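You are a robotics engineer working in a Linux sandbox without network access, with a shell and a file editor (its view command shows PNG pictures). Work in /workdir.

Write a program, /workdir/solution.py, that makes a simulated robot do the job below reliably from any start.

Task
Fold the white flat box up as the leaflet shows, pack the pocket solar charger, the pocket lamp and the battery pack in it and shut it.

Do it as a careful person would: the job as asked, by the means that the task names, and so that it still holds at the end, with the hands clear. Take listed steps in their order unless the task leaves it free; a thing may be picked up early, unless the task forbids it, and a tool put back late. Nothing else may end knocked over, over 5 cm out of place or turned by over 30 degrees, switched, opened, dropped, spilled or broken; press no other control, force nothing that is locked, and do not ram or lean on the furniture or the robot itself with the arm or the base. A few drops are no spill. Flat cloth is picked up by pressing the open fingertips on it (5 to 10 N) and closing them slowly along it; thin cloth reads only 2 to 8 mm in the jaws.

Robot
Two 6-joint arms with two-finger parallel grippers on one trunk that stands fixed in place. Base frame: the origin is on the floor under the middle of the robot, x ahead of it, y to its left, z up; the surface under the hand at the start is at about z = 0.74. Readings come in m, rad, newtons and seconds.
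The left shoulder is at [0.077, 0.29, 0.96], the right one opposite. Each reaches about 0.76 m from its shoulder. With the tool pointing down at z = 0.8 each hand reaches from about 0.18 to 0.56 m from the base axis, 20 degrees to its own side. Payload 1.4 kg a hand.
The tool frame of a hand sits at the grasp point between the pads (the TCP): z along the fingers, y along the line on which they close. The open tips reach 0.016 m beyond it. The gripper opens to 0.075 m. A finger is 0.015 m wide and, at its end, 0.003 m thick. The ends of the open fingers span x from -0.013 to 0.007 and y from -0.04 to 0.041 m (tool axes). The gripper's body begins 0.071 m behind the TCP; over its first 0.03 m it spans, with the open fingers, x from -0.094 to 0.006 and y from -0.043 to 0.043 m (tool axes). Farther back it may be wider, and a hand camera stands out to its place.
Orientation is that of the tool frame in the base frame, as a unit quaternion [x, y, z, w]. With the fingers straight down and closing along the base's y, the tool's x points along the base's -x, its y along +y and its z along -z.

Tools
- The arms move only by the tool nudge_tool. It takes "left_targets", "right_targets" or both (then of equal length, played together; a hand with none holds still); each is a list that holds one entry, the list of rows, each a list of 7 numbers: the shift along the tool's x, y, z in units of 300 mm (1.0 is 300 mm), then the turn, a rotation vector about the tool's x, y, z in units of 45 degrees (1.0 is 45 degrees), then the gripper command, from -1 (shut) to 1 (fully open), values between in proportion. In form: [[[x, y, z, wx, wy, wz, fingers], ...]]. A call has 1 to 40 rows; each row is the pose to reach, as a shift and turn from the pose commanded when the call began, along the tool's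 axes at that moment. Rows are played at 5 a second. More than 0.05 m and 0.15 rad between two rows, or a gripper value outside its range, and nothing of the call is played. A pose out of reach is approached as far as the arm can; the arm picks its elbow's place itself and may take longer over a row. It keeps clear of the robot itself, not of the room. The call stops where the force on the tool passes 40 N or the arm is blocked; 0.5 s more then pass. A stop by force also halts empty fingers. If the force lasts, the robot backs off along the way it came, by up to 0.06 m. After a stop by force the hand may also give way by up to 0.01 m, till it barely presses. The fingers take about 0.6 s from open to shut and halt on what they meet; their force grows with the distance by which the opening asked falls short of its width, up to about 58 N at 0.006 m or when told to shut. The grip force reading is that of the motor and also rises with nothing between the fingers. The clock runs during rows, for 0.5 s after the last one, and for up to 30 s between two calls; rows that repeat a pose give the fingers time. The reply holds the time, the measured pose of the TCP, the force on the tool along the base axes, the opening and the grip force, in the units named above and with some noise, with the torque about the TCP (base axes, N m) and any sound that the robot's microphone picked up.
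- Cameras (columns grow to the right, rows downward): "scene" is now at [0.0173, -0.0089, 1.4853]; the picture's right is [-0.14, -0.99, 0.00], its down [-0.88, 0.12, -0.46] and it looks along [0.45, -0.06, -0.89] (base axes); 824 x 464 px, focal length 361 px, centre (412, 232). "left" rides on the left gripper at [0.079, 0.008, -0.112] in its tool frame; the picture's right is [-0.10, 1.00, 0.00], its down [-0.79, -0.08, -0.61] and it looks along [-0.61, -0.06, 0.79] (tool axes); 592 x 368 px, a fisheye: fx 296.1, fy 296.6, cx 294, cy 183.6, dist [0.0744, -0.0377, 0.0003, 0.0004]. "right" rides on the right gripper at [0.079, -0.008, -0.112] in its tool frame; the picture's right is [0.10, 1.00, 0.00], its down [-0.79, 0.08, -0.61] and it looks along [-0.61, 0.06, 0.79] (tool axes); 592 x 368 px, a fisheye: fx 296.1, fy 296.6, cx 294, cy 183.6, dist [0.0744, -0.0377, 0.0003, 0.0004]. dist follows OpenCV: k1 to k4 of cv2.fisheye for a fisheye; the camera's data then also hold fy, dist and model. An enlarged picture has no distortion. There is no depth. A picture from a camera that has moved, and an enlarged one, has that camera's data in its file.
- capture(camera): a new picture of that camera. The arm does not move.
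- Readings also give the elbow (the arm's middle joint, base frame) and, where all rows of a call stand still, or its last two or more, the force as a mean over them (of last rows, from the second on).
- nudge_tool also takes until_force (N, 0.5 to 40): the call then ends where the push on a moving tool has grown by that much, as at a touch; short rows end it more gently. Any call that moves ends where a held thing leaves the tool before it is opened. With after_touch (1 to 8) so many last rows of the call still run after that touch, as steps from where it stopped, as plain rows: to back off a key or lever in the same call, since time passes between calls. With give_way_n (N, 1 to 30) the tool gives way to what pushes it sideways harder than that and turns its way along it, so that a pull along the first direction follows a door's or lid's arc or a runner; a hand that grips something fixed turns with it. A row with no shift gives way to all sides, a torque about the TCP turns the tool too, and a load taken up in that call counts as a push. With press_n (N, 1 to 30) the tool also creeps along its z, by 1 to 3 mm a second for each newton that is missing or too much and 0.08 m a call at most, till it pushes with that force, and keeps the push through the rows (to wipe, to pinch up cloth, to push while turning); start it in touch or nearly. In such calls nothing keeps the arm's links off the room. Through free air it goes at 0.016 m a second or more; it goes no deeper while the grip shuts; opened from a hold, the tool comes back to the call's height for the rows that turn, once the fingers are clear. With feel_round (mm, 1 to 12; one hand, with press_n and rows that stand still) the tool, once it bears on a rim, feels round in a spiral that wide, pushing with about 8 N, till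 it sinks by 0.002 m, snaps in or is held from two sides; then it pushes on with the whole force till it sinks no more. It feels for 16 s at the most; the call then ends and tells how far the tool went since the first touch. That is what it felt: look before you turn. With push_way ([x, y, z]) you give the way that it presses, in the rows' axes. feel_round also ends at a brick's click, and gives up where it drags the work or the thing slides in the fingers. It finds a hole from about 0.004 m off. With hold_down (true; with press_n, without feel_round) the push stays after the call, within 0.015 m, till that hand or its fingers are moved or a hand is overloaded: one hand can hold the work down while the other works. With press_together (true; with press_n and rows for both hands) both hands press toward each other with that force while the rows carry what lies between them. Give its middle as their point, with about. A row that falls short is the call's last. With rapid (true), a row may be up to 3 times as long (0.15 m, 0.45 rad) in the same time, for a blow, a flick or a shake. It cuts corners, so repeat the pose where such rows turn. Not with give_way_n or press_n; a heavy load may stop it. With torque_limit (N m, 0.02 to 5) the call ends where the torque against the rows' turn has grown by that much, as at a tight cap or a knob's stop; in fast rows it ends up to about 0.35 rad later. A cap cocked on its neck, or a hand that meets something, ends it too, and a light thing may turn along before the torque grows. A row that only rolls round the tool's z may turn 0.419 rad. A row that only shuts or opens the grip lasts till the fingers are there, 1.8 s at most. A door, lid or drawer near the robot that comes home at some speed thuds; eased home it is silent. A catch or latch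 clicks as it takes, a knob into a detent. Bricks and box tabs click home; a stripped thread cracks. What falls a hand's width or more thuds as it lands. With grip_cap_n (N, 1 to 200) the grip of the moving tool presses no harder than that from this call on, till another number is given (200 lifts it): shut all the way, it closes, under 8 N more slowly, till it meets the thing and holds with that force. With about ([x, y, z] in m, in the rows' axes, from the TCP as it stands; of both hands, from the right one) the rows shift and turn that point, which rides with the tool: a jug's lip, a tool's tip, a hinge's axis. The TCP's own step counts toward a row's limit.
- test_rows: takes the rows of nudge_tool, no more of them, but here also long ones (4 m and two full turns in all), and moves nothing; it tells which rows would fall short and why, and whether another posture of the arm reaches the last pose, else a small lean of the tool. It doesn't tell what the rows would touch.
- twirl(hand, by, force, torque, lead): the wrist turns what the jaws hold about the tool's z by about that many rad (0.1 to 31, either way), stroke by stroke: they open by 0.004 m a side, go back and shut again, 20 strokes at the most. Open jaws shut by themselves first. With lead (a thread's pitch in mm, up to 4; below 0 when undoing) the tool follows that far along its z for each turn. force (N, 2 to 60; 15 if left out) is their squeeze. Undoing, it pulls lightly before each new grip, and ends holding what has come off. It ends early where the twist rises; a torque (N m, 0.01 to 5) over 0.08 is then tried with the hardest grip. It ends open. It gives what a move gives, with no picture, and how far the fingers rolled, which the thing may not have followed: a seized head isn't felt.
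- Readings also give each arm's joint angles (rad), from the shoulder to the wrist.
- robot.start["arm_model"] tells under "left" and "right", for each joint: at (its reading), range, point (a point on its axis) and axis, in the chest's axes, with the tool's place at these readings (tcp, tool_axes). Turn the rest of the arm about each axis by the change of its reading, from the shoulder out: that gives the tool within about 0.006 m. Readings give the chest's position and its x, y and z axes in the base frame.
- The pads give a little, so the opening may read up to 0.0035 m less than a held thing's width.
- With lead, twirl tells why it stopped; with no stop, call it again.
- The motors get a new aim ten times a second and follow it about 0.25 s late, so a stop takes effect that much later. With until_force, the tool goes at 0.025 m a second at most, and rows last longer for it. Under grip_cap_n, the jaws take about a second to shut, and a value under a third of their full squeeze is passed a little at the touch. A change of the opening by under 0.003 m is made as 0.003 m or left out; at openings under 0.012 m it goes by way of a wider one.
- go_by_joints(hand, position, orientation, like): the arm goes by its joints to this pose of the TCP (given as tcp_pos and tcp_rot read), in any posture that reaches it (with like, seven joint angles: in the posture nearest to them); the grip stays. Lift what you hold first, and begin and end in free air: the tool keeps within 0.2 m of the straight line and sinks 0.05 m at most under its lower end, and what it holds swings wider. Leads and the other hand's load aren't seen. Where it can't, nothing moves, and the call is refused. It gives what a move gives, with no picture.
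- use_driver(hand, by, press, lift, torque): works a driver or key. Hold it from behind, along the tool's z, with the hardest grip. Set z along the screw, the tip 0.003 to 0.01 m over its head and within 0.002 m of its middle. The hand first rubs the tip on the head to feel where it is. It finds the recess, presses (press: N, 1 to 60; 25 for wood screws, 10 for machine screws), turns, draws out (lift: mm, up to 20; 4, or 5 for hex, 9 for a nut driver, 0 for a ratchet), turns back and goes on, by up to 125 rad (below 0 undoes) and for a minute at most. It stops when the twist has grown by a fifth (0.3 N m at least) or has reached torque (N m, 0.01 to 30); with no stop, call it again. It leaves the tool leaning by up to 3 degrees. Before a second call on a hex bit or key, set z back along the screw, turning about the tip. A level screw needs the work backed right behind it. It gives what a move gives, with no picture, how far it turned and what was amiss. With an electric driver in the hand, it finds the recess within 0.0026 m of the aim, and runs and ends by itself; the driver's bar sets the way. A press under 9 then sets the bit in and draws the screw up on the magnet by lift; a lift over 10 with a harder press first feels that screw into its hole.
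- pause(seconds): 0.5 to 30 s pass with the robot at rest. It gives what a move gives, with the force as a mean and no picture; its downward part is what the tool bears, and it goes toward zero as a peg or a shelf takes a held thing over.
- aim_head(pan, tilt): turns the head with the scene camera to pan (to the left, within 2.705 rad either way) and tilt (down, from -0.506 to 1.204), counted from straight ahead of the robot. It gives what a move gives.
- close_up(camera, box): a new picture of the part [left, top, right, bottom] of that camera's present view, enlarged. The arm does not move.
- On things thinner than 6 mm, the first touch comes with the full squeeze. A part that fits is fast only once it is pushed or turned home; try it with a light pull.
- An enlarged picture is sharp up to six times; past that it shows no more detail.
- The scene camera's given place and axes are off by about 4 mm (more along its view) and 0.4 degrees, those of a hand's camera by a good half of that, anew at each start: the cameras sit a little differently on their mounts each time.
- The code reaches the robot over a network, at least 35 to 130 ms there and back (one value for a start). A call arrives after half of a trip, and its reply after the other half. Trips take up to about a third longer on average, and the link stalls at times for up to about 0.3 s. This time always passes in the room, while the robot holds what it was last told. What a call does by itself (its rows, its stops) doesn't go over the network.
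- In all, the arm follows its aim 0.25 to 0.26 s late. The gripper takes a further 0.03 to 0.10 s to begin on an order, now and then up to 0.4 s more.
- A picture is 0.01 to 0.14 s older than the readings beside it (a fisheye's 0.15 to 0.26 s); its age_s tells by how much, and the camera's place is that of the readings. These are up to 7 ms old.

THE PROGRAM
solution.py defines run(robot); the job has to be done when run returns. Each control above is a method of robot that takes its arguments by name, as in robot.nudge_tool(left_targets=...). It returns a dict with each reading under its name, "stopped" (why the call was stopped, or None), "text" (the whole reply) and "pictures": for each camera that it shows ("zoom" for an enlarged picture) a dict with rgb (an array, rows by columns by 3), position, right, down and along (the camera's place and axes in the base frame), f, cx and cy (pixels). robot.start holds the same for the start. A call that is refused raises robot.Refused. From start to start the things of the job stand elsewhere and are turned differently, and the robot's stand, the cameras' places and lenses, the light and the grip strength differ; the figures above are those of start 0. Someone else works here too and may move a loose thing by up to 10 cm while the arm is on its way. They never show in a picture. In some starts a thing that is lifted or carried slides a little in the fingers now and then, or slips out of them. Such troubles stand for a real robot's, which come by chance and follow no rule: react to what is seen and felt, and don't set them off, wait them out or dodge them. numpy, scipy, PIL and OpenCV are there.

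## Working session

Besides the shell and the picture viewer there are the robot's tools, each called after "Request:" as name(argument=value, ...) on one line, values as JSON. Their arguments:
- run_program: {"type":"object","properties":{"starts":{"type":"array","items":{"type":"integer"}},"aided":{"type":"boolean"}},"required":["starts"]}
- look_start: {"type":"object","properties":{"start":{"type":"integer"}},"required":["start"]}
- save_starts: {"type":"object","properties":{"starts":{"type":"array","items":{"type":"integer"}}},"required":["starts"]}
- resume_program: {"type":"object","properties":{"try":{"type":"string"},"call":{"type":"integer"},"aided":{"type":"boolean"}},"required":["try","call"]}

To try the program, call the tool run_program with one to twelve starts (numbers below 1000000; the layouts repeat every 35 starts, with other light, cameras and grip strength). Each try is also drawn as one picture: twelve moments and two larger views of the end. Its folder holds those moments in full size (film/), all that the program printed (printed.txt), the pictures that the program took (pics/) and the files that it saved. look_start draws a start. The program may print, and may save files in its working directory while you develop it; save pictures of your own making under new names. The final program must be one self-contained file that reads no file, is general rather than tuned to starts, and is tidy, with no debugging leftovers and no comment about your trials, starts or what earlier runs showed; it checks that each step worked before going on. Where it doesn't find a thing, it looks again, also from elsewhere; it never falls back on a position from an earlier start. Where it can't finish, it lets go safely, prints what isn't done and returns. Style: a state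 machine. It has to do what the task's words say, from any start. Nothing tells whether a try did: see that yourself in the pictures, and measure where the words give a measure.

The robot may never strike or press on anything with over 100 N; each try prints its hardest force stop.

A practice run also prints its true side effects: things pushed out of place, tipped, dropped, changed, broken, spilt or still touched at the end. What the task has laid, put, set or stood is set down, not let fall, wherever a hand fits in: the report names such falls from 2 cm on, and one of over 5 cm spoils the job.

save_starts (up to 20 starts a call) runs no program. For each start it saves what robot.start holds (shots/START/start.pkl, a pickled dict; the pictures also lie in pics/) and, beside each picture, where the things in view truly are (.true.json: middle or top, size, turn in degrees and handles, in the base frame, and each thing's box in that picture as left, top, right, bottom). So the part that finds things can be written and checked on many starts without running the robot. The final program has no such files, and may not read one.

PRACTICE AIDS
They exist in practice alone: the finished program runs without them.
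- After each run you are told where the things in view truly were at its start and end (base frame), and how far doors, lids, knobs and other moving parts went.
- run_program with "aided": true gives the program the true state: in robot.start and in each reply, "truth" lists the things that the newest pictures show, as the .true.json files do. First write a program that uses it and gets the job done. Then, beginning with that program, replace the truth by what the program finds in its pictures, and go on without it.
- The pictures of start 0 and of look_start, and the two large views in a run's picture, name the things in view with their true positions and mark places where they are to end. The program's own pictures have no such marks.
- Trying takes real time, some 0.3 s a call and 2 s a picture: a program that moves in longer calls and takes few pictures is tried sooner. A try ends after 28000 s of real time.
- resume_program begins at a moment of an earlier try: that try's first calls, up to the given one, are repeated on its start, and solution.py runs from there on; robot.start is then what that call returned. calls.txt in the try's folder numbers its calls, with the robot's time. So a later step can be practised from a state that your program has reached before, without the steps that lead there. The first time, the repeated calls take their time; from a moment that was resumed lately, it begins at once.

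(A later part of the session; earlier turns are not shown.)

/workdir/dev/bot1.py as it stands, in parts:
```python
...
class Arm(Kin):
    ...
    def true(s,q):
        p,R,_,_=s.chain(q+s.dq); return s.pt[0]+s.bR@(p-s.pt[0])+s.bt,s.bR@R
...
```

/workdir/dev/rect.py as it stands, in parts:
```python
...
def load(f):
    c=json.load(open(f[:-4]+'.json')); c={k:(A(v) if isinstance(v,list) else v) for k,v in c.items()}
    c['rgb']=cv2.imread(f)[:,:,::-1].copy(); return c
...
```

```bash
cd /workdir; cat parts/20_skills.py
```

```text
# ---------------------------------------------------------------------------------------------------- the skills
# A skill is a list of beats in the frame of the box. One hand works and the other may hold.

class Beat:
    """Ways for the working and the holding hand, played together, and what follows them.

    step: the longest stride. settle: the hands are in free air and correct their place. wait: seconds for a crease
    to take its set. jaws: the least and the most that the moved hand's jaws must read. leave: that hand goes to rest.
    """

    def __init__(self, work=(), hold=(), step=45, settle=False, wait=0, jaws=None, leave=False):
        self.ways = ([Way(*w) for w in work], [Way(*w) for w in hold])
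        self.step, self.settle, self.wait, self.jaws, self.leave = step, settle, wait, jaws, leave

    def but(self, work, hold):
        return Beat(work, hold, self.step, self.settle, self.wait, self.jaws, self.leave)


def within(frame, beats):
    return [b.but(*map(frame.ways, b.ways)) for b in beats]


def on_side(side, beats):
    """Skills are written for the box's right side (-1) and mirrored for its left (1)."""
    return within(Frame(0, 0, 0, side), beats)


def by_holder(beats):
    return [b.but(*b.ways[::-1]) for b in beats]


def still(rows, gap=None, force=(0, 0, 0)):
    return [(None, None, gap, force)] * rows


def set_of(bent):
    """The angle that a crease springs back to."""
    return 0.62 * (bent - 12)


CARD, DOUBLE_WALL, EAR = (1.0, 4.5), (6, 12), (36.2, 41)

Grip = namedtuple("Grip", "take carry let")


def grip_on_side(side, grip):
    return Grip(on_side(side, grip.take), Frame(0, 0, 0, side).ways([grip.carry])[0], on_side(side, grip.let))


def ear_grip(R):
    """One fingertip slides over the flat back wall until it drops into the slit, then the jaws take the ear."""
    def finger(v, z):
        return vec(74, v - 27.3, z)

    p = vec(74, -119.8, 0)
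    take = [Beat([(finger(-92, 90), R, 52), (finger(-92, 15),)], settle=True),
            Beat([(finger(-92, 4),), (finger(-92, 2), None, None, up(-3))], step=4),
            Beat([(finger(-107, 1), None, None, (0, -1.5, -3))] * 2, step=1.5),
            Beat([(p - (0, 7, 0), None, 42, up(-2))] + still(3, 35, up(-2)), jaws=EAR)]
    return Grip(take, Way(p + up(1), R, 35, up(-1)), [Beat([(p, None, 42), (), (), (p + up(90),)])])


def wall_grip(u, v, R, jaws):
    """A pinch on an upright wall of the tray."""
    p = vec(u, v, 27)
    take = [Beat([(p + up(70), R, 36), (p + up(32),)], settle=True), Beat([(p,)] + still(4, 0), step=16, jaws=jaws)]
    return Grip(take, Way(p + up(1.5), R, 0), [Beat([(p,), ()] + still(3, 36) + [(p + up(70),)])])


def ear_grips():
    return [grip_on_side(side, ear_grip(tool(heading, tilt)))
            for side in (-1, 1) for heading in (0, 180) for tilt in (8, 25)]


def side_grips(sides=(-1, 1), u=0):
    return [grip_on_side(side, wall_grip(u, -97, tool(heading, tilt), CARD))
            for side in sides for heading in (0, 180) for tilt in (5, 28)]


def front_grips():
    return [wall_grip(-53, v, tool(heading, tilt), DOUBLE_WALL)
            for v in (-60, 60) for heading in (-90, 90) for tilt in (5, 28)]


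def pinch_fold(start, top, heading, tilt):
    """Bend a pinched panel, whose crease is the x axis and which lies toward -y when flat, and let it go."""
    def at(angle, gap=0, push=2):
        return (0, -16 * cosd(angle), 1.5 + 16 * sind(angle)), tool(heading, tilt, 90 - angle), gap, up(-push)

    def arc(a, b):
        return np.linspace(a, b, int(abs(b - a) / 15) + 2)[1:]

    rest = set_of(top) + 2
    return [Beat([at(a) for a in arc(start, top)], wait=2.5),
            Beat([at(a, 0, 1) for a in arc(top, rest)] + [at(rest, 0, 0), at(rest, 30, 0), ()]
                 + [((0, -60 * cosd(rest), 60 * sind(rest)),), ((0, -60 * cosd(rest), 100),)])]


def fold_side(heading, tilt, angle=0):
    """Prise a side up by its back ear, take it by its faces and bend it far enough over to stand."""
    beats, crease = [], vec(74, -96.5, 1.5)
    if angle < 15:
        grip = ear_grip(tool(heading, tilt))

        def rolled(a, gap=35, back=0):
            return crease + rx(-a) @ vec(0, -23.3, back - 1.5), rx(-a) @ grip.carry.R, gap, up(-1 * (a > 0))

        beats = grip.take + [Beat([rolled(a) for a in (0, 12, 24, 36, 50)], wait=1.5),
                             Beat([rolled(a) for a in (36, 25)] + [rolled(25, 42)] * 3 + [rolled(25, 42, 50)])]
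        angle = 24
    start = max(angle, 45)
    R, along = tool(heading, tilt, 90 - start), vec(0, -cosd(start), sind(start))
    if angle < 45:
        reach = [((0, -62, 80), tool(heading, tilt, 15), 44), ((0, -62, 19), R), ((0, -14, 19),)]
    else:
        reach = [(along * 75 + up(50), R, 44), (along * 75,), (along * 18,)]
    pinch = [Beat(reach[:2], settle=True), Beat(reach[2:], step=12),
             Beat([(along * 16 + up(1.5), None, gap) for gap in (30, 16, 0, 0, 0, 0)], jaws=CARD)]
    return beats + within(Frame(0, -96.5, 0), pinch + pinch_fold(start, 152, heading, tilt))


def fold_ears(grip, ends, swing):
    """With the other side held, a fingertip sweeps the ears round their creases. End -1 is the front."""
    beats = by_holder(grip.take + [Beat([(*grip.carry[:3], up(-6))])])
    for end in ends:
        def at(a, z=24, clear=0):
            along, behind = vec(end * cosd(a), sind(a), 0), vec(end * sind(a), -cosd(a), 0)
            girth = 1.5 + (12.5 if a < 90 else 7.5) * abs(cosd(a)) + 5.5 * abs(sind(a))
            return (vec(end * 53.2, -97, z) + 35 * along + (girth + clear) * behind,
                    tool(-90 + swing, np.interp(a, (60, 130), (28, 5))), 0)

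        beats += [Beat([at(0, 90, 14), at(0, 56, 14)], settle=end == ends[0]),
                  Beat([at(0, 24, 14)] + [at(a) for a in np.linspace(0, 158, 13)], step=14, wait=2.5),
                  Beat([at(140), at(120, 30), at(100, 40, 3), at(90, 70, 5)])]
    return beats + [Beat([(at(90, 100)[0],)], leave=True)] + by_holder(grip.let)


def roll_front(grip, heading, tilt, press):
    """Raise the front wall, roll its top and the inner wall over the ears and squeeze them together."""
    def hand(lean):
        return ry(-lean) @ tool(heading, tilt)

    def raised(a, r=78):
        n = vec(sind(a), 0, cosd(a))
        return vec(-56.5 - r * cosd(a), 0, 1.5 + r * sind(a)) - 4 * n, hand(30), 0, 3 * n

    def far_finger(p, lean, gap, force):
        return vec(*p) - (gap / 2 + 1.5) * vec(cosd(lean), 0, sind(lean)), hand(lean), gap, force

    def rolled(a, lean, push, gap=44):
        n = vec(cosd(a), 0, -sind(a))
        return far_finger(vec(-55 + 32 * sind(a), 0, 48 + 32 * cosd(a)) - 3 * n, lean, gap, push * n)

    floor, holder = vec(32, 0, 3), ry(35) @ press
    return by_holder(grip.take) + [
        Beat([((-180, 0, 100), hand(35), 0), ((-178, 0, 14),)], [(grip.carry.p + up(30),)], settle=True),
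        Beat([((-170, 0, 0), None, 0, up(-1)), ((-140, 0, 0), None, 0, (1, 0, -1))], step=8),
        Beat((), [grip.carry], step=10)] + by_holder(grip.let) + [
        Beat((), [(floor + (15, 0, 85), holder, 0), (floor + up(10),)]),
        Beat((), [(floor,), (floor, None, 0, (-4, 0, -20))], step=4),
        Beat([raised(15, 80)] + [raised(a) for a in (30, 45, 60, 75, 90)], step=14),
        Beat([rolled(-10, 30, 3, gap) for gap in (10, 20, 32, 44)]),
        Beat([rolled(*x) for x in ((10, 28, 5), (30, 26, 6), (50, 24, 7), (70, 22, 7), (90, 20, 7), (90, 20, 7))]
             + [far_finger((-22, 0, 35), 15, 44, up(-7))] * 2 + [far_finger((-22, 0, 20), 8, 44, up(-6))] * 2, step=6),
        Beat([far_finger((u, 0, 20), gap / 8, gap, up(-push)) for gap, u, push in ((36, -26, 5), (26, -34, 4), (18, -40, 3))
              for _ in range(3)] + [((-52, 0, 18), hand(0), 0, up(-4))] * 6, jaws=DOUBLE_WALL),
        Beat(still(3, 36) + [((-53, 0, 100),)], [(floor,), (floor + (20, 0, 90),)])]


def lock_front(R):
    """Press the wall's top until the tabs snap into their slots."""
    p = vec(-50, 0, 48) + R[:, 0] * (3, 3, 0)
    return [Beat([(p + up(50), R, 0), (p + up(14),)], settle=True),
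            Beat([(p + up(2),)] + [(p, None, 0, (push / 12, 0, -push)) for push in (5, 10, 15, 20, 24, 28)], step=4,
                 wait=1),
            Beat([(p,), (p + up(55),)])]


def fold_edge(grip, crease, top, heading, tilt):
    """One hand lifts the tray, so that the other gets a wing or the flap between its jaws and can bend it."""
    beats = [Beat([((0, -62, 95), tool(heading, tilt, 20), 54), ((0, -58, 25), tool(heading, tilt, 42))], settle=True),
             Beat([((0, -12, 25),)], step=12),
             Beat([(None, None, gap) for gap in (40, 28, 16, 0, 0, 0, 0)], jaws=CARD),
             Beat([((0, -16 * sind(42), 1.5 + 16 * cosd(42)),)], step=8)]
    reach, slide, close, lower = within(crease, beats)
    return (by_holder(grip.take)
            + [reach.but(reach.ways[0], [(grip.carry.p + up(27),)]), slide, close,
               lower.but(lower.ways[0], [(grip.carry.p - up(2),)]), Beat((), grip.let[0].ways[0], leave=True)]
            + within(crease, pinch_fold(48, top, heading, tilt)))


def on_lid(a, r, v, depth):
    """A point r from the lid's crease and depth under the lid, with the back wall up and the lid bent by a."""
    return vec(56.5, v, 46.5) + r * vec(-sind(a), 0, cosd(a)) + depth * into_lid(a)


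def into_lid(a):
    return vec(-cosd(a), 0, -sind(a))


def astride(a, v, push, squeeze=0, pull=0, gap=62, roll=18):
    """One finger on the lid at v, the other down beside its right wing."""
    R = turn(np.radians(roll) * vec(sind(a), 0, -cosd(a))) @ tool(0, 55 - 0.6 * a)
    return on_lid(a, 66, v, -3) + R[:, 1] * gap / 2, R, gap, push * into_lid(a) + (-pull, squeeze, 0)


def shut_lid(flap, tilt, prop, plate_lean):
    """Raise the back wall and the lid, squeeze the wings in between the sides, tuck the flap in and press."""
    back_crease, wall = vec(56.5, 0, 1.5), vec(-53, 76, 30)

    def behind(lean):
        return ry(lean) @ tool(-90, tilt)

    def by_flap(a, gap, out=0):
        p = vec(148.1, 0, 0) + (17 + out) * vec(cosd(flap), 0, sind(flap))
        return back_crease + ry(-a) @ p, behind(90 - flap - a), gap, ry(-a) @ up(1.5 * (a > 0))

    def under_lid(a):
        n = vec(-sind(a), 0, cosd(a))
        return back_crease + (110 * cosd(a), -25, 110 * sind(a)) - 5 * n, behind(40), 0, 1.5 * n

    def plate(a, v, squeeze=0):
        R = turn(np.radians(18) * vec(-sind(a), 0, cosd(a))) @ tool(180, plate_lean)
        return on_lid(a, 62, v, 18), R, 0, (0, -squeeze, 0)

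    def tuck(a, bend, push, r=24, clear=3):
        out = a + 90 + bend
        n = vec(-sind(out), 0, cosd(out))
        return (on_lid(a, 103, 25, 0) + r * vec(cosd(out), 0, sind(out)) - clear * n, ry(-48) @ tool(-90), 0, push * n)

    holder = tool(-90, prop)
    away = -holder[:, 2]
    return [
        Beat([(by_flap(0, 36, 45)[0] + up(40), behind(90 - flap), 36), by_flap(0, 36, 34)],
             [(wall + 70 * away, holder, 30), (wall + 30 * away,)], settle=True),
        Beat((), [(wall,)] + still(4, 0) + still(1, 0, up(-8)), jaws=DOUBLE_WALL),
        Beat([by_flap(0, 36)] + [by_flap(0, 0)] * 4, jaws=CARD),
        Beat([by_flap(a, 0) for a in (12, 24, 36, 50)], step=30, wait=1.5),
        Beat([by_flap(36, 0), by_flap(26, 0)] + [by_flap(26, 36)] * 3 + [by_flap(26, 36, 45)]
             + [((250, -25, 140), behind(30), 0), ((250, -25, 14), behind(40)), ((180, -25, 14),)], step=35),
        Beat([under_lid(a) for a in (15, 30, 45, 60, 75, 90)]
             + [(on_lid(a, 66, -35, -3), behind(40), 0, 2 * into_lid(a)) for a in (12, 25)]
             + [astride(35, -52, 2.5, gap=gap) for gap in (0, 20, 40, 62)], step=20),
        Beat((), [(wall,)] + still(3, 30) + [(wall + 40 * away,), ((-50, 135, 110), plate(35, 0)[1], 0), plate(35, 125)],
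             settle=True),
        Beat([astride(35, -40, 2.5, 2)] + [astride(35, -29, 2.5, 5)] * 2, [plate(35, 107, 2)] + [plate(35, 95, 5)] * 2,
             step=6),
        Beat([astride(a, -29, 3, 5, 1) for a in (45, 54, 62, 62)], [plate(a, 95, 5) for a in (45, 54, 62, 62)], step=4),
        Beat([astride(62, -40, 3.5), astride(62, -52, 3.5)], [plate(62, 107), plate(62, 125)], step=10),
        Beat((), [((-60, 130, 120),), ((-110, 25, 110), tuck(59, 72, 0)[1]), tuck(59, 72, 0, clear=20)]),
        Beat([astride(61, -52, 3.5, pull=1)], [tuck(59, *x) for x in ((80, 0), (95, 1.5), (110, 2.5), (118, 3), (118, 3))],
             step=4),
        *[Beat([astride(a, -52, 5, pull=2)], [tuck(a - 2, 115, 3, r)], step=4) for a, r in ((68, 24), (73, 24), (79, 20))],
        Beat((), [((-80, 25, 64),), ((-100, 25, 120),)], leave=True),
        Beat([astride(85, -52, 5), astride(90, -52, 8), astride(90, -52, 10)], step=6, wait=1),
        Beat([astride(90, -52, 0), ((0, -85, 120),)], step=20)]
```

```bash
cd /workdir; cat dev/dv.py; cat dev/model0.py; cat dev/rect.py; cat solution.py | head -60; cat runs/083_start63/calls.txt | head -5; ls runs/083_start63
```

```text
import sys,os,pickle; sys.path.insert(0,'/workdir/dev')
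from core import *
np.set_printoptions(precision=1,suppress=True,linewidth=200)
SHORT={'right side':'rs','left side':'ls','right front ear':'rfe','left front ear':'lfe','right back ear':'rbe','left back ear':'lbe','front wall':'fw','wall top':'wt','inner wall':'iw','back wall':'bw','lid':'lid','right lid wing':'rw','left lid wing':'lw','lid flap':'fl'}
CAL={'left':vec(0.2,0.3,0.5,3.7,-0.4,-2.0, 19.7,2.2,-4.2, 0.8,-0.8,0),'right':vec(0.2,-0.1,0.5,0,0.9,-0.1, 3.6,1.4,-3.3, -0.1,-0.4,0)}
HAND={-1:'right',1:'left'}
class Dev(Body):
    def __init__(s,robot):
        Body.__init__(s,robot); s.n=0; s.truth={}; s.note(robot.start); s.scene={k:v for k,v in robot.start['pictures']['scene'].items() if k!='rgb'}
        for h,a in s.arms.items():
            c=CAL[h]; a.errors[:12]=np.r_[np.radians(c[:6]),c[6:9],np.radians(c[9:])]; a.restart()
        s.find()
    def note(s,r):
        for t in r.get('truth') or []: s.truth[t['name'].replace('white flat box ','')]=t
    def call(s,name,**kw):
        r=Body.call(s,name,**kw); s.n+=1; s.note(r)
        if r.get('stopped'): print(' STOP',s.n,r['stopped'][:90])
        for l in r['text'].split('\n'):
            if any(k in l.lower() for k in('click','sound','thud')): print(' TEXT',l[:200])
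        return r
    def find(s):
        t=s.truth['white flat box']; s.box=Frame(t['centre'][0]*1000,t['centre'][1]*1000,t['yaw']+90)
    def ang(s,*keys):
        a={SHORT[k]:t['now'] for k,t in s.truth.items() if k in SHORT}
        return ' '.join('%s %.0f'%(k,a[k]) for k in (keys or a) if k in a)
    def rep(s,h,tag='',*keys):
        t=s.truth['white flat box']; f=lambda v:'(%.0f %.0f %.0f)'%tuple(v); d=s.box.local(vec(*t['centre'])*1000); dy=wrap(t['yaw']+90-s.box.yaw)
        mvd='' if abs(d[:2]).max()<1.5 and not t['tilt'] and abs(dy)<0.6 else 'box %s %.0f %s'%(f(d),dy,t['tilt'])
        print(tag,f(s.box.local(s.arms[h].tip())),'F',f(s.arms[h].push@s.box.axes),s.ang(*keys),mvd)
        if abs(d[:2]).max()>30: raise Trouble('box moved')
    def go(s,h,ways,side=-1,step=45): s.move(step=step,**{h:s.box.half(side).ways(ways)})
    def look(s,half=170,at=(20,0,20)):
        c=s.scene; d=s.box.base(at)/1000-c['position']; z=d@c['along']; u=c['cx']+c['f']*(d@c['right'])/z; v=c['cy']+c['f']*(d@c['down'])/z
        hh=c['f']*half/1000/z; hw=hh*824/464; u=np.clip(u,hw,824-hw); v=np.clip(v,hh,464-hh)
        return s.call('close_up',camera='scene',box=[int(u-hw),int(v-hh),int(u+hw),int(v+hh)])
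    def ck(s,name):
        os.makedirs('ck',exist_ok=True); pickle.dump({k:v for k,v in s.__dict__.items() if k!='robot'},open('ck/%s.pkl'%name,'wb')); print('CK',name,'call',s.n)
def exp(f,ck=None):
    def run(robot):
        if ck: b=Dev.__new__(Dev); b.__dict__.update(pickle.load(open('/workdir/runs/%s.pkl'%ck.replace(':','/ck/'),'rb'))); b.robot=robot
        else: b=Dev(robot)
        try: f(b)
        except Trouble as e: print('TROUBLE at call',b.n,e); b.look()
    return run
def tool(z,x):
    z=unit(z); x=unit(vec(*x)-z*(z@vec(*x))); return np.c_[x,np.cross(z,x),z]
def dry(f,ck=None,box=None):
    """plan only: reach, platform and arm-to-arm clearance"""
    from ik import posture,ARMS,ST
    class Dry(Dev):
        def call(s,name,**kw): return {'text':'','stopped':None}
        def find(s): pass
        def rep(s,*a): pass
        def ck(s,*a): pass
        def move(s,step=45,**ways):
            path={}
            for h,w in ways.items():
                a=s.arms[h]; cmds,st=a.plan(w,step); a.aim,a.q,a.heading=st; path[h]=cmds; a.told=cmds[-1][:2]; a.gap=cmds[-1][2]
                a.read_p,a.read_R=a.chain(a.q)[:2]; a.read_q=a.q
            s.n+=1; n=max(map(len,path.values())); S={}; s.rows=getattr(s,'rows',0)+n+3
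            for h,a in s.arms.items():
                c=path.get(h) or [(*a.told,0)]; c=c+c[-1:]*(n-len(c)); R=np.array([x[1] for x in c]); p=np.array([x[0] for x in c])+R@TIP
                q,m,E,P3,W,nn=posture(a,p,R); T=lambda *v:p+R@vec(*v)
                S[h]=np.stack([T(0,0,-30),T(-25,0,-85),T(-70,0,-85),T(-44,0,-130),T(85,0,-136),T(30,0,-136),W+nn*10,W-nn*45,P3,P3*.75+E*.25,P3*.5+E*.5,P3*.25+E*.75,E],1)
                rad=vec(14,38,38,33,17,10,34,34,42,36,40,45,60); low=S[h][...,2]-rad<915; x=np.where(low,S[h][...,0]-rad,999).min()
                if h in path and (m.min()<4 or x<175): print('  ! call',s.n,h,'margin %.0f x %.0f'%(m.min(),x),p[m.argmin()],np.degrees(q[m.argmin()]))
            d=(np.linalg.norm(S['left'][:,:,None]-S['right'][:,None],axis=-1)-rad-rad[:,None]).min()
            if d<30: print('  ! call',s.n,'arms %.0f'%d)
    b=Dry.__new__(Dry); b.__dict__.update(pickle.load(open('/workdir/runs/%s.pkl'%ck.replace(':','/ck/'),'rb'))); Dev.find(b)
    if box: b.box=Frame(*box)
    try: f(b)
    except Trouble as e: print('TROUBLE after call',b.n,e)
    print('dry end',b.n,'seconds',b.rows/5)
def both(name,f,ck):
    if name=='__main__': dry(f,ck)
    return exp(f,ck)
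from lib0 import *
from rect import load,project
TH=0.003
def mirror(h): return h+[(u,-v) for u,v in h[::-1]]
def flipv(p): return [(u,-v) for u,v in p[::-1]]
SIDE=[(-53.5,96.5),(-53.5,141.5),(53.5,141.5),(53.5,96.5)]
FEAR=[(-53.2,100.2),(-110.8,100.2),(-110.8,129.5),(-91.5,139.5),(-53.2,139.5)]
BEAR=[(53.2,139.5),(85.5,139.5),(105,129.5),(105,100.2),(53.2,100.2)]
WING=[(108,92),(109.5,99),(113.8,106),(122.5,114.2),(133.2,121.1),(148.2,128.7),(183,128.7),(197.5,92)]
# name: parent, pivot, axis, outline
PANELS={
 'floor':(None,(0,0),(0,0),mirror([(-56.5,96.5),(56.5,96.5)])),
 'left side':('floor',(0,96.5),(1,0),SIDE),
 'right side':('floor',(0,-96.5),(-1,0),flipv(SIDE)),
 'left front ear':('left side',(-53.2,120),(0,1),FEAR),
 'right front ear':('right side',(-53.2,-120),(0,1),flipv(FEAR)),
 'left back ear':('left side',(53.2,120),(0,-1),BEAR),
 'right back ear':('right side',(53.2,-120),(0,-1),flipv(BEAR)),
 'front wall':('floor',(-56.5,0),(0,1),mirror([(-101.5,97.8),(-61.5,97.8),(-56.5,96.5)])),
 'wall top':('front wall',(-101.5,0),(0,1),mirror([(-108.4,93.2),(-101.5,93.2)])),
 'inner wall':('wall top',(-108.4,0),(0,1),mirror([(-150.3,35.5),(-153.3,37.8),(-153.3,68.6),(-150.3,71),(-150.3,90.5),(-108.4,93.2)])),
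 'back wall':('floor',(56.5,0),(0,-1),mirror([(56.5,96.1),(101.5,96.1)])),
 'lid':('back wall',(101.5,0),(0,-1),mirror([(101.5,92),(204.6,92)])),
 'left lid wing':('lid',(153,92),(1,0),WING),
 'right lid wing':('lid',(153,-92),(-1,0),flipv(WING)),
 'lid flap':('lid',(204.6,0),(0,-1),mirror([(204.6,87),(241.5,75.2)])),
}
SLOTS=[[(-51.5,34.8),(-46.8,34.8),(-46.8,71.4),(-51.5,71.4)]]; SLOTS.append(flipv(SLOTS[0]))
def flatmask(S,us,vs):
    m=np.zeros((len(us),len(vs)),np.uint8)
    f=lambda p:np.round(A([[(v/1000-vs[0])/S,(u/1000-us[0])/S] for u,v in p])*16).astype(np.int32)
    for n,p in PANELS.items(): cv2.fillPoly(m,[f(p[3])],1,shift=4)
    for p in SLOTS: cv2.fillPoly(m,[f(p)],0,shift=4)
    return m
def outline(ds=4):
    S=0.0002; us=np.arange(-0.17,0.26,S); vs=np.arange(-0.16,0.16,S); m=flatmask(S,us,vs)
    P=[];N=[]
    for poly in [p[3] for p in PANELS.values()]+SLOTS:
        poly=A(poly,float)
        for a,b in zip(poly,np.roll(poly,-1,0)):
            L=np.linalg.norm(b-a); n=int(L/ds)
            if L<5.5: continue
            t=(b-a)/L; nn=A([t[1],-t[0]])
            for k in range(n):
                p=a+(b-a)*(k+0.5)/n
                g=lambda q:m[int(round((q[0]/1000-us[0])/S)),int(round((q[1]/1000-vs[0])/S))]
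                for sg in (1,-1):
                    if g(p-sg*nn*1) and not any(g(p+sg*nn*d) for d in (0.8,2,3,4.2)): P.append(p); N.append(sg*nn)
    P=A(P)/1000; return np.c_[P,np.full(len(P),TH)],np.c_[A(N),np.zeros(len(N))]
OP,ON=outline()
def moved(c,x):
    d=dict(c); R=rotv(x[3:]); d['position']=c['position']+x[:3]
    for k in ('right','down','along'): d[k]=R@c[k]
    return d
def camR(c): return np.c_[c['right'],c['down'],c['along']]
def bil(g,uv): 
    uv=(uv-0.5).astype(np.float32); return cv2.remap(g,uv[...,0],uv[...,1],cv2.INTER_LINEAR,borderMode=cv2.BORDER_REPLICATE)
def edges(g,uv,nrm,rng,thr,mask=None):
    ts=np.arange(-rng-2,rng+2.01,0.5); pr=bil(g,uv[:,None]+nrm[:,None]*ts[None,:,None])
    d=pr[:,:-4]-pr[:,4:]; d=d*(pr[:,:-4]>thr*0.9); tt=ts[2:-2]
    k=np.argmax(d*(1-0.3*(tt/rng)**2),1); k=np.clip(k,1,len(tt)-2); i=np.arange(len(k))
    a,b,c=d[i,k-1],d[i,k],d[i,k+1]; off=tt[k]+0.5*np.clip(0.5*(a-c)/np.minimum(a-2*b+c,-1e-3),-1,1)
    H,W=g.shape; q=uv+nrm*off[:,None]
    ok=(b>thr*0.15)&(q[:,0]>3)&(q[:,0]<W-3)&(q[:,1]>3)&(q[:,1]<H-3)
    if mask is not None: ok&=bil(mask,q)<0.5
    return off,ok
def fitcam(c,C,Rb,x0=None,rngs=(30,22,15,10,6,4,2.5,2),mask=None,prior=(0.03,0.15)):
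    g=cv2.GaussianBlur(c['rgb'].min(2).astype(np.float32),(0,0),0.6); thr=0.6*np.percentile(g,97)
    x=np.zeros(6) if x0 is None else x0.copy()
    N=ON@Rb.T; T=np.cross(N,[0,0,1]); P0=C+OP@Rb.T
    for rng in rngs:
        cc=moved(c,x); P=P0.copy(); P[:,2]-=TH*0.6*(((cc['position']-P0)*N).sum(1)>0)
        uv=project(cc,P); t=project(cc,P+T*1e-3)-uv; n=np.c_[t[:,1],-t[:,0]]; n/=np.linalg.norm(n,axis=1)[:,None]
        n*=np.sign(((project(cc,P+N*1e-3)-uv)*n).sum(1))[:,None]
        off,ok=edges(g,uv,n,rng,thr,mask)
        J=np.stack([((project(moved(c,x+e*1e-5),P)-uv)*n).sum(1)/1e-5 for e in np.eye(6)],1)
        dx=np.zeros(6); W=np.diag([prior[0]**-2]*3+[prior[1]**-2]*3)
        for it in range(8):
            r=off-J@dx; s=max(rng*0.25*(1 if it>2 else 3),0.4); w=ok/(1+(r/s)**2)**2
            H=J.T@(J*w[:,None])+W; dx=np.linalg.solve(H,J.T@(w*off)-W@x)
        x+=dx
    inl=ok&(abs(r)<1)
    return x,inl.sum(),np.sqrt(np.mean(r[inl]**2)),np.linalg.inv(H)
def draw(c,C,Rb):
    im=c['rgb'].copy()
    for u,v in project(c,C+OP@Rb.T): cv2.circle(im,(int((u-.5)*8),int((v-.5)*8)),6,(255,0,0),-1,shift=3)
    return im
import json,cv2,numpy as np,sys
sys.path.insert(0,'/workdir/dev')
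from lib0 import *
def load(f):
    c=json.load(open(f[:-4]+'.json')); c={k:(A(v) if isinstance(v,list) else v) for k,v in c.items()}
    c['rgb']=cv2.imread(f)[:,:,::-1].copy(); return c
def project(c,P):
    d=A(P)-c['position']; x=d@c['right']; y=d@c['down']; z=d@c['along']
    if c.get('model')=='fisheye':
        r=np.hypot(x,y); t=np.arctan2(r,z); k=c['dist']; t2=t*t
        s=t*(1+t2*(k[0]+t2*(k[1]+t2*(k[2]+t2*k[3]))))/np.maximum(r,1e-9)
        return np.stack([c['cx']+c['f']*x*s,c['cy']+c['fy']*y*s],-1)
    return np.stack([c['cx']+c['f']*x/z,c['cy']+c['f']*y/z],-1)
if __name__=='__main__':
    S=0.00025; yaw=-2.3; C=A([0.402,-0.12,0.743])
    us=np.arange(0.27,-0.18,-S); vs=np.arange(0.16,-0.16,-S)
    U,V=np.meshgrid(us,vs,indexing='ij'); P=C+np.stack([U,V,0*U],-1)@rz(yaw).T
    acc=np.zeros(U.shape+(3,)); w=np.zeros(U.shape)
    for n in range(2,8):
        c=load(f'runs/004_start0/pics/00{n}_zoom.png'); uv=(project(c,P)-0.5).astype(np.float32)
        im=cv2.remap(c['rgb'],uv[...,0],uv[...,1],cv2.INTER_LINEAR)
        m=(uv[...,0]>1)&(uv[...,0]<822)&(uv[...,1]>1)&(uv[...,1]<462)
        acc+=im*m[...,None]; w+=m
    im=(acc/np.maximum(w,1)[...,None]).astype(np.uint8)
    cv2.imwrite('pics/rect.png',im[:,:,::-1])
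    g=im.min(2); m=(g>125).astype(np.uint8)
    cs,hh=cv2.findContours(m,cv2.RETR_CCOMP,cv2.CHAIN_APPROX_NONE)
    for c in cs:
        if cv2.contourArea(c)>1200:
            p=cv2.approxPolyDP(c,2.5,True)[:,0]
            print(cv2.contourArea(c),[(round(float(us[b])*1000,1),round(float(vs[a])*1000,1)) for a,b in p])
    prof=im[:,540:740].mean((1,2)); prof=cv2.GaussianBlur(prof[:,None],(1,0),sigmaX=1,sigmaY=4)[:,0]
    print([(round(us[i]*1000,1),int(prof[i])) for i in range(20,len(us)-20) if prof[i]==prof[i-14:i+15].min() and 120<prof[i]<np.median(prof[max(0,i-60):i+60])-4])
    for a,b in [(1000,1150),(400,500)]:
        prof=im[a:b].mean((0,2)); prof=cv2.GaussianBlur(prof[:,None],(1,0),sigmaX=1,sigmaY=4)[:,0]
        print([(round(vs[i]*1000,1),int(prof[i])) for i in range(20,len(vs)-20) if prof[i]==prof[i-14:i+15].min() and 120<prof[i]<np.median(prof[max(0,i-60):i+60])-4])
import sys; sys.path.insert(0,'/workdir/dev')
from sk import *
def f(b):
    b.ck('zero')
    for dv,dyaw,to in ((0,0,(350,-110,-30)),(3,3,(380,-100,-5)),(-3,-3,(340,-110,-50))):
        p,R=eargrip(b,'right',-1,dv=dv,dyaw=dyaw); drag(b,'right',-1,p,R,to); b.go('right',[(p-vec(0,0,1),None,41),(),(),(p+vec(0,0,40),)]); b.rep('right','off','rbe','rs'); b.look(); b.find()
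run=exp(f)
1 2.0 s nudge_tool
2 2.7 s nudge_tool
3 3.5 s nudge_tool
4 4.8 s nudge_tool
5 6.0 s nudge_tool
calls.txt
ck
film
film.png
pics
printed.txt
solution.py
```

```bash
cd /workdir; python3 - <<'E'
import pickle,json
s=pickle.load(open('shots/28/start.pkl','rb'))
print(s.keys())
print(s['text'][:1500])
print({k:(v if k!='rgb' else v.shape) for k,v in s['pictures']['scene'].items()})
E
ls shots/28 shots/28/pics; python3 -c "
import json
d=json.load(open('/workdir/shots/28/pics/000_scene.true.json'))
print(json.dumps(d)[:5000])"
```

```text
dict_keys(['stopped', 'text', 'clock', 'left_tcp_pos', 'left_tcp_rot', 'left_ft_force', 'left_wrist_torque', 'left_grip_width', 'left_gripper_force', 'left_joint angles', 'left_elbow', 'right_tcp_pos', 'right_tcp_rot', 'right_ft_force', 'right_wrist_torque', 'right_grip_width', 'right_gripper_force', 'right_joint angles', 'right_elbow', 'chest position', 'chest axes', 'head pan, tilt', 'pictures', 'arm_model'])
clock: 0.0
left_tcp_pos: [0.3438, 0.1956, 0.9732]
left_tcp_rot: [0.0, 1.0, -0.005, 0.003]
left_ft_force: [-0.7, 0.7, 0.5]
left_wrist_torque: [0.01, 0.02, -0.02]
left_grip_width: 0.0749
left_gripper_force: 0.1
left_joint angles: [0.304, 0.269, 0.0, 1.546, 1.319, 1.562, 0.305]
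left_elbow: [0.146, 0.273, 1.2151]
right_tcp_pos: [0.3117, -0.1178, 0.9522]
right_tcp_rot: [0.0, 1.0, 0.003, -0.001]
right_ft_force: [0.2, 0.0, 0.2]
right_wrist_torque: [-0.02, 0.0, 0.02]
right_grip_width: 0.0749
right_gripper_force: 0.1
right_joint angles: [0.55, 0.291, 0.0, 1.602, 1.248, 1.564, 0.55]
right_elbow: [0.1421, -0.25, 1.213]
chest position: [-0.0001, -0.0001, 0.9602]
chest axes: [[1.0, 0.0, 0.0], [0.0, 1.0, 0.0], [0.0, 0.0, 1.0]]
head pan, tilt: [-0.218, 1.122]
{'position': array([ 0.0146, -0.0135,  1.4836]), 'right': array([-0.2171, -0.9761,  0.    ]), 'down': array([-0.8797,  0.1957, -0.4334]), 'along': array([ 0.4231, -0.0941, -0.9012]), 'f': 300.1, 'cx': 412.0, 'cy': 232.0, 'age_s': 0.031, 'rgb': (464, 824, 3)}
shots/28:
pics
start.pkl

shots/28/pics:
000_left.json
000_left.png
000_left.true.json
000_right.json
000_right.png
000_right.true.json
000_scene.json
000_scene.png
000_scene.true.json
{"time_s": 0.0, "things": [{"name": "white flat box", "centre": [0.378, -0.088, 0.741], "size": [0.193, 0.113, 0.003], "yaw": -90.0, "tilt": 0, "foot_top_z": [0.74, 0.743], "box": [370, 203, 448, 254]}, {"name": "pocket solar charger", "centre": [0.356, 0.105, 0.748], "size": [0.048, 0.07, 0.016], "yaw": 56.0, "tilt": 0, "foot_top_z": [0.74, 0.756], "box": [323, 234, 352, 264]}, {"name": "white flat box inside", "top": [0.38, -0.088, 0.743], "size": [0.166, 0.076], "yaw": -90.0}, {"name": "pocket lamp", "centre": [0.453, 0.107, 0.749], "size": [0.034, 0.07, 0.018], "yaw": -126.0, "tilt": 0, "foot_top_z": [0.74, 0.758], "box": [321, 204, 344, 230]}, {"name": "battery pack", "centre": [0.548, 0.113, 0.749], "size": [0.038, 0.069, 0.019], "yaw": -26.0, "tilt": 0, "foot_top_z": [0.74, 0.759], "box": [313, 180, 340, 197]}, {"name": "white flat box front wall", "centre":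 [0.299, -0.088, 0.741], "moves": "turns", "axis": [0.0, 1.0, 0.0], "pivot": [0.322, -0.088, 0.741], "now": -0.0, "shut_open": [90.0, 0.0], "box": [377, 239, 453, 270]}, {"name": "white flat box wall top", "centre": [0.273, -0.088, 0.741], "moves": "turns", "axis": [0.0, 1.0, 0.0], "pivot": [0.277, -0.088, 0.741], "now": -0.0, "shut_open": [90.0, 0.0], "box": [381, 255, 452, 272]}, {"name": "white flat box inner wall", "centre": [0.248, -0.088, 0.741], "handles": [[0.234, -0.088, 0.741]], "moves": "turns", "axis": [0.0, 1.0, 0.0], "pivot": [0.27, -0.088, 0.741], "now": -0.0, "shut_open": [90.0, 0.0], "box": [381, 257, 456, 288]}, {"name": "white flat box right front ear", "centre": [0.296, -0.207, 0.741], "handles": [[0.274, -0.203, 0.741]], "moves": "turns", "axis": [0.0, 1.0, 0.0], "pivot": [0.325, -0.208, 0.741], "now": -0.0, "shut_open": [90.0, 0.0], "box": [449, 235, 468, 258]}, {"name": "white flat box right side", "centre": [0.378, -0.208, 0.741], "moves": "turns", "axis": [-1.0, 0.0, 0.0], "pivot": [0.378, -0.185, 0.741], "now": 0.0, "shut_open": [90.0, 0.0], "box": [438, 201, 464, 238]}, {"name": "white flat box back wall", "centre": [0.458, -0.088, 0.741], "moves": "turns", "axis": [0.0, -1.0, 0.0], "pivot": [0.435, -0.088, 0.741], "now": -0.0, "shut_open": [90.0, 0.0], "box": [367, 190, 437, 216]}, {"name": "white flat box left front ear", "centre": [0.297, 0.031, 0.741], "handles": [[0.274, 0.021, 0.741]], "moves": "turns", "axis": [0.0, 1.0, 0.0], "pivot": [0.325, 0.031, 0.741], "now": -0.0, "shut_open": [90.0, 0.0], "box": [360, 253, 379, 277]}, {"name": "white flat box left side", "centre": [0.378, 0.031, 0.741], "moves": "turns", "axis": [1.0, 0.0, 0.0], "pivot": [0.378, 0.008, 0.741], "now": 0.0, "shut_open": [90.0, 0.0], "box": [354, 217, 376, 257]}, {"name":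 "white flat box right back ear", "centre": [0.457, -0.207, 0.741], "handles": [[0.476, -0.203, 0.741]], "moves": "turns", "axis": [0.0, -1.0, 0.0], "pivot": [0.431, -0.208, 0.741], "now": 0.0, "shut_open": [90.0, 0.0], "box": [435, 190, 445, 204]}, {"name": "white flat box left back ear", "centre": [0.457, 0.03, 0.741], "handles": [[0.476, 0.021, 0.741]], "moves": "turns", "axis": [0.0, -1.0, 0.0], "pivot": [0.432, 0.031, 0.741], "now": 0.0, "shut_open": [90.0, 0.0], "box": [353, 202, 369, 220]}, {"name": "white flat box lid", "centre": [0.532, -0.088, 0.741], "moves": "turns", "axis": [0.0, -1.0, 0.0], "pivot": [0.48, -0.088, 0.741], "now": -0.0, "shut_open": [90.0, 0.0], "box": [363, 169, 432, 202]}]}
```

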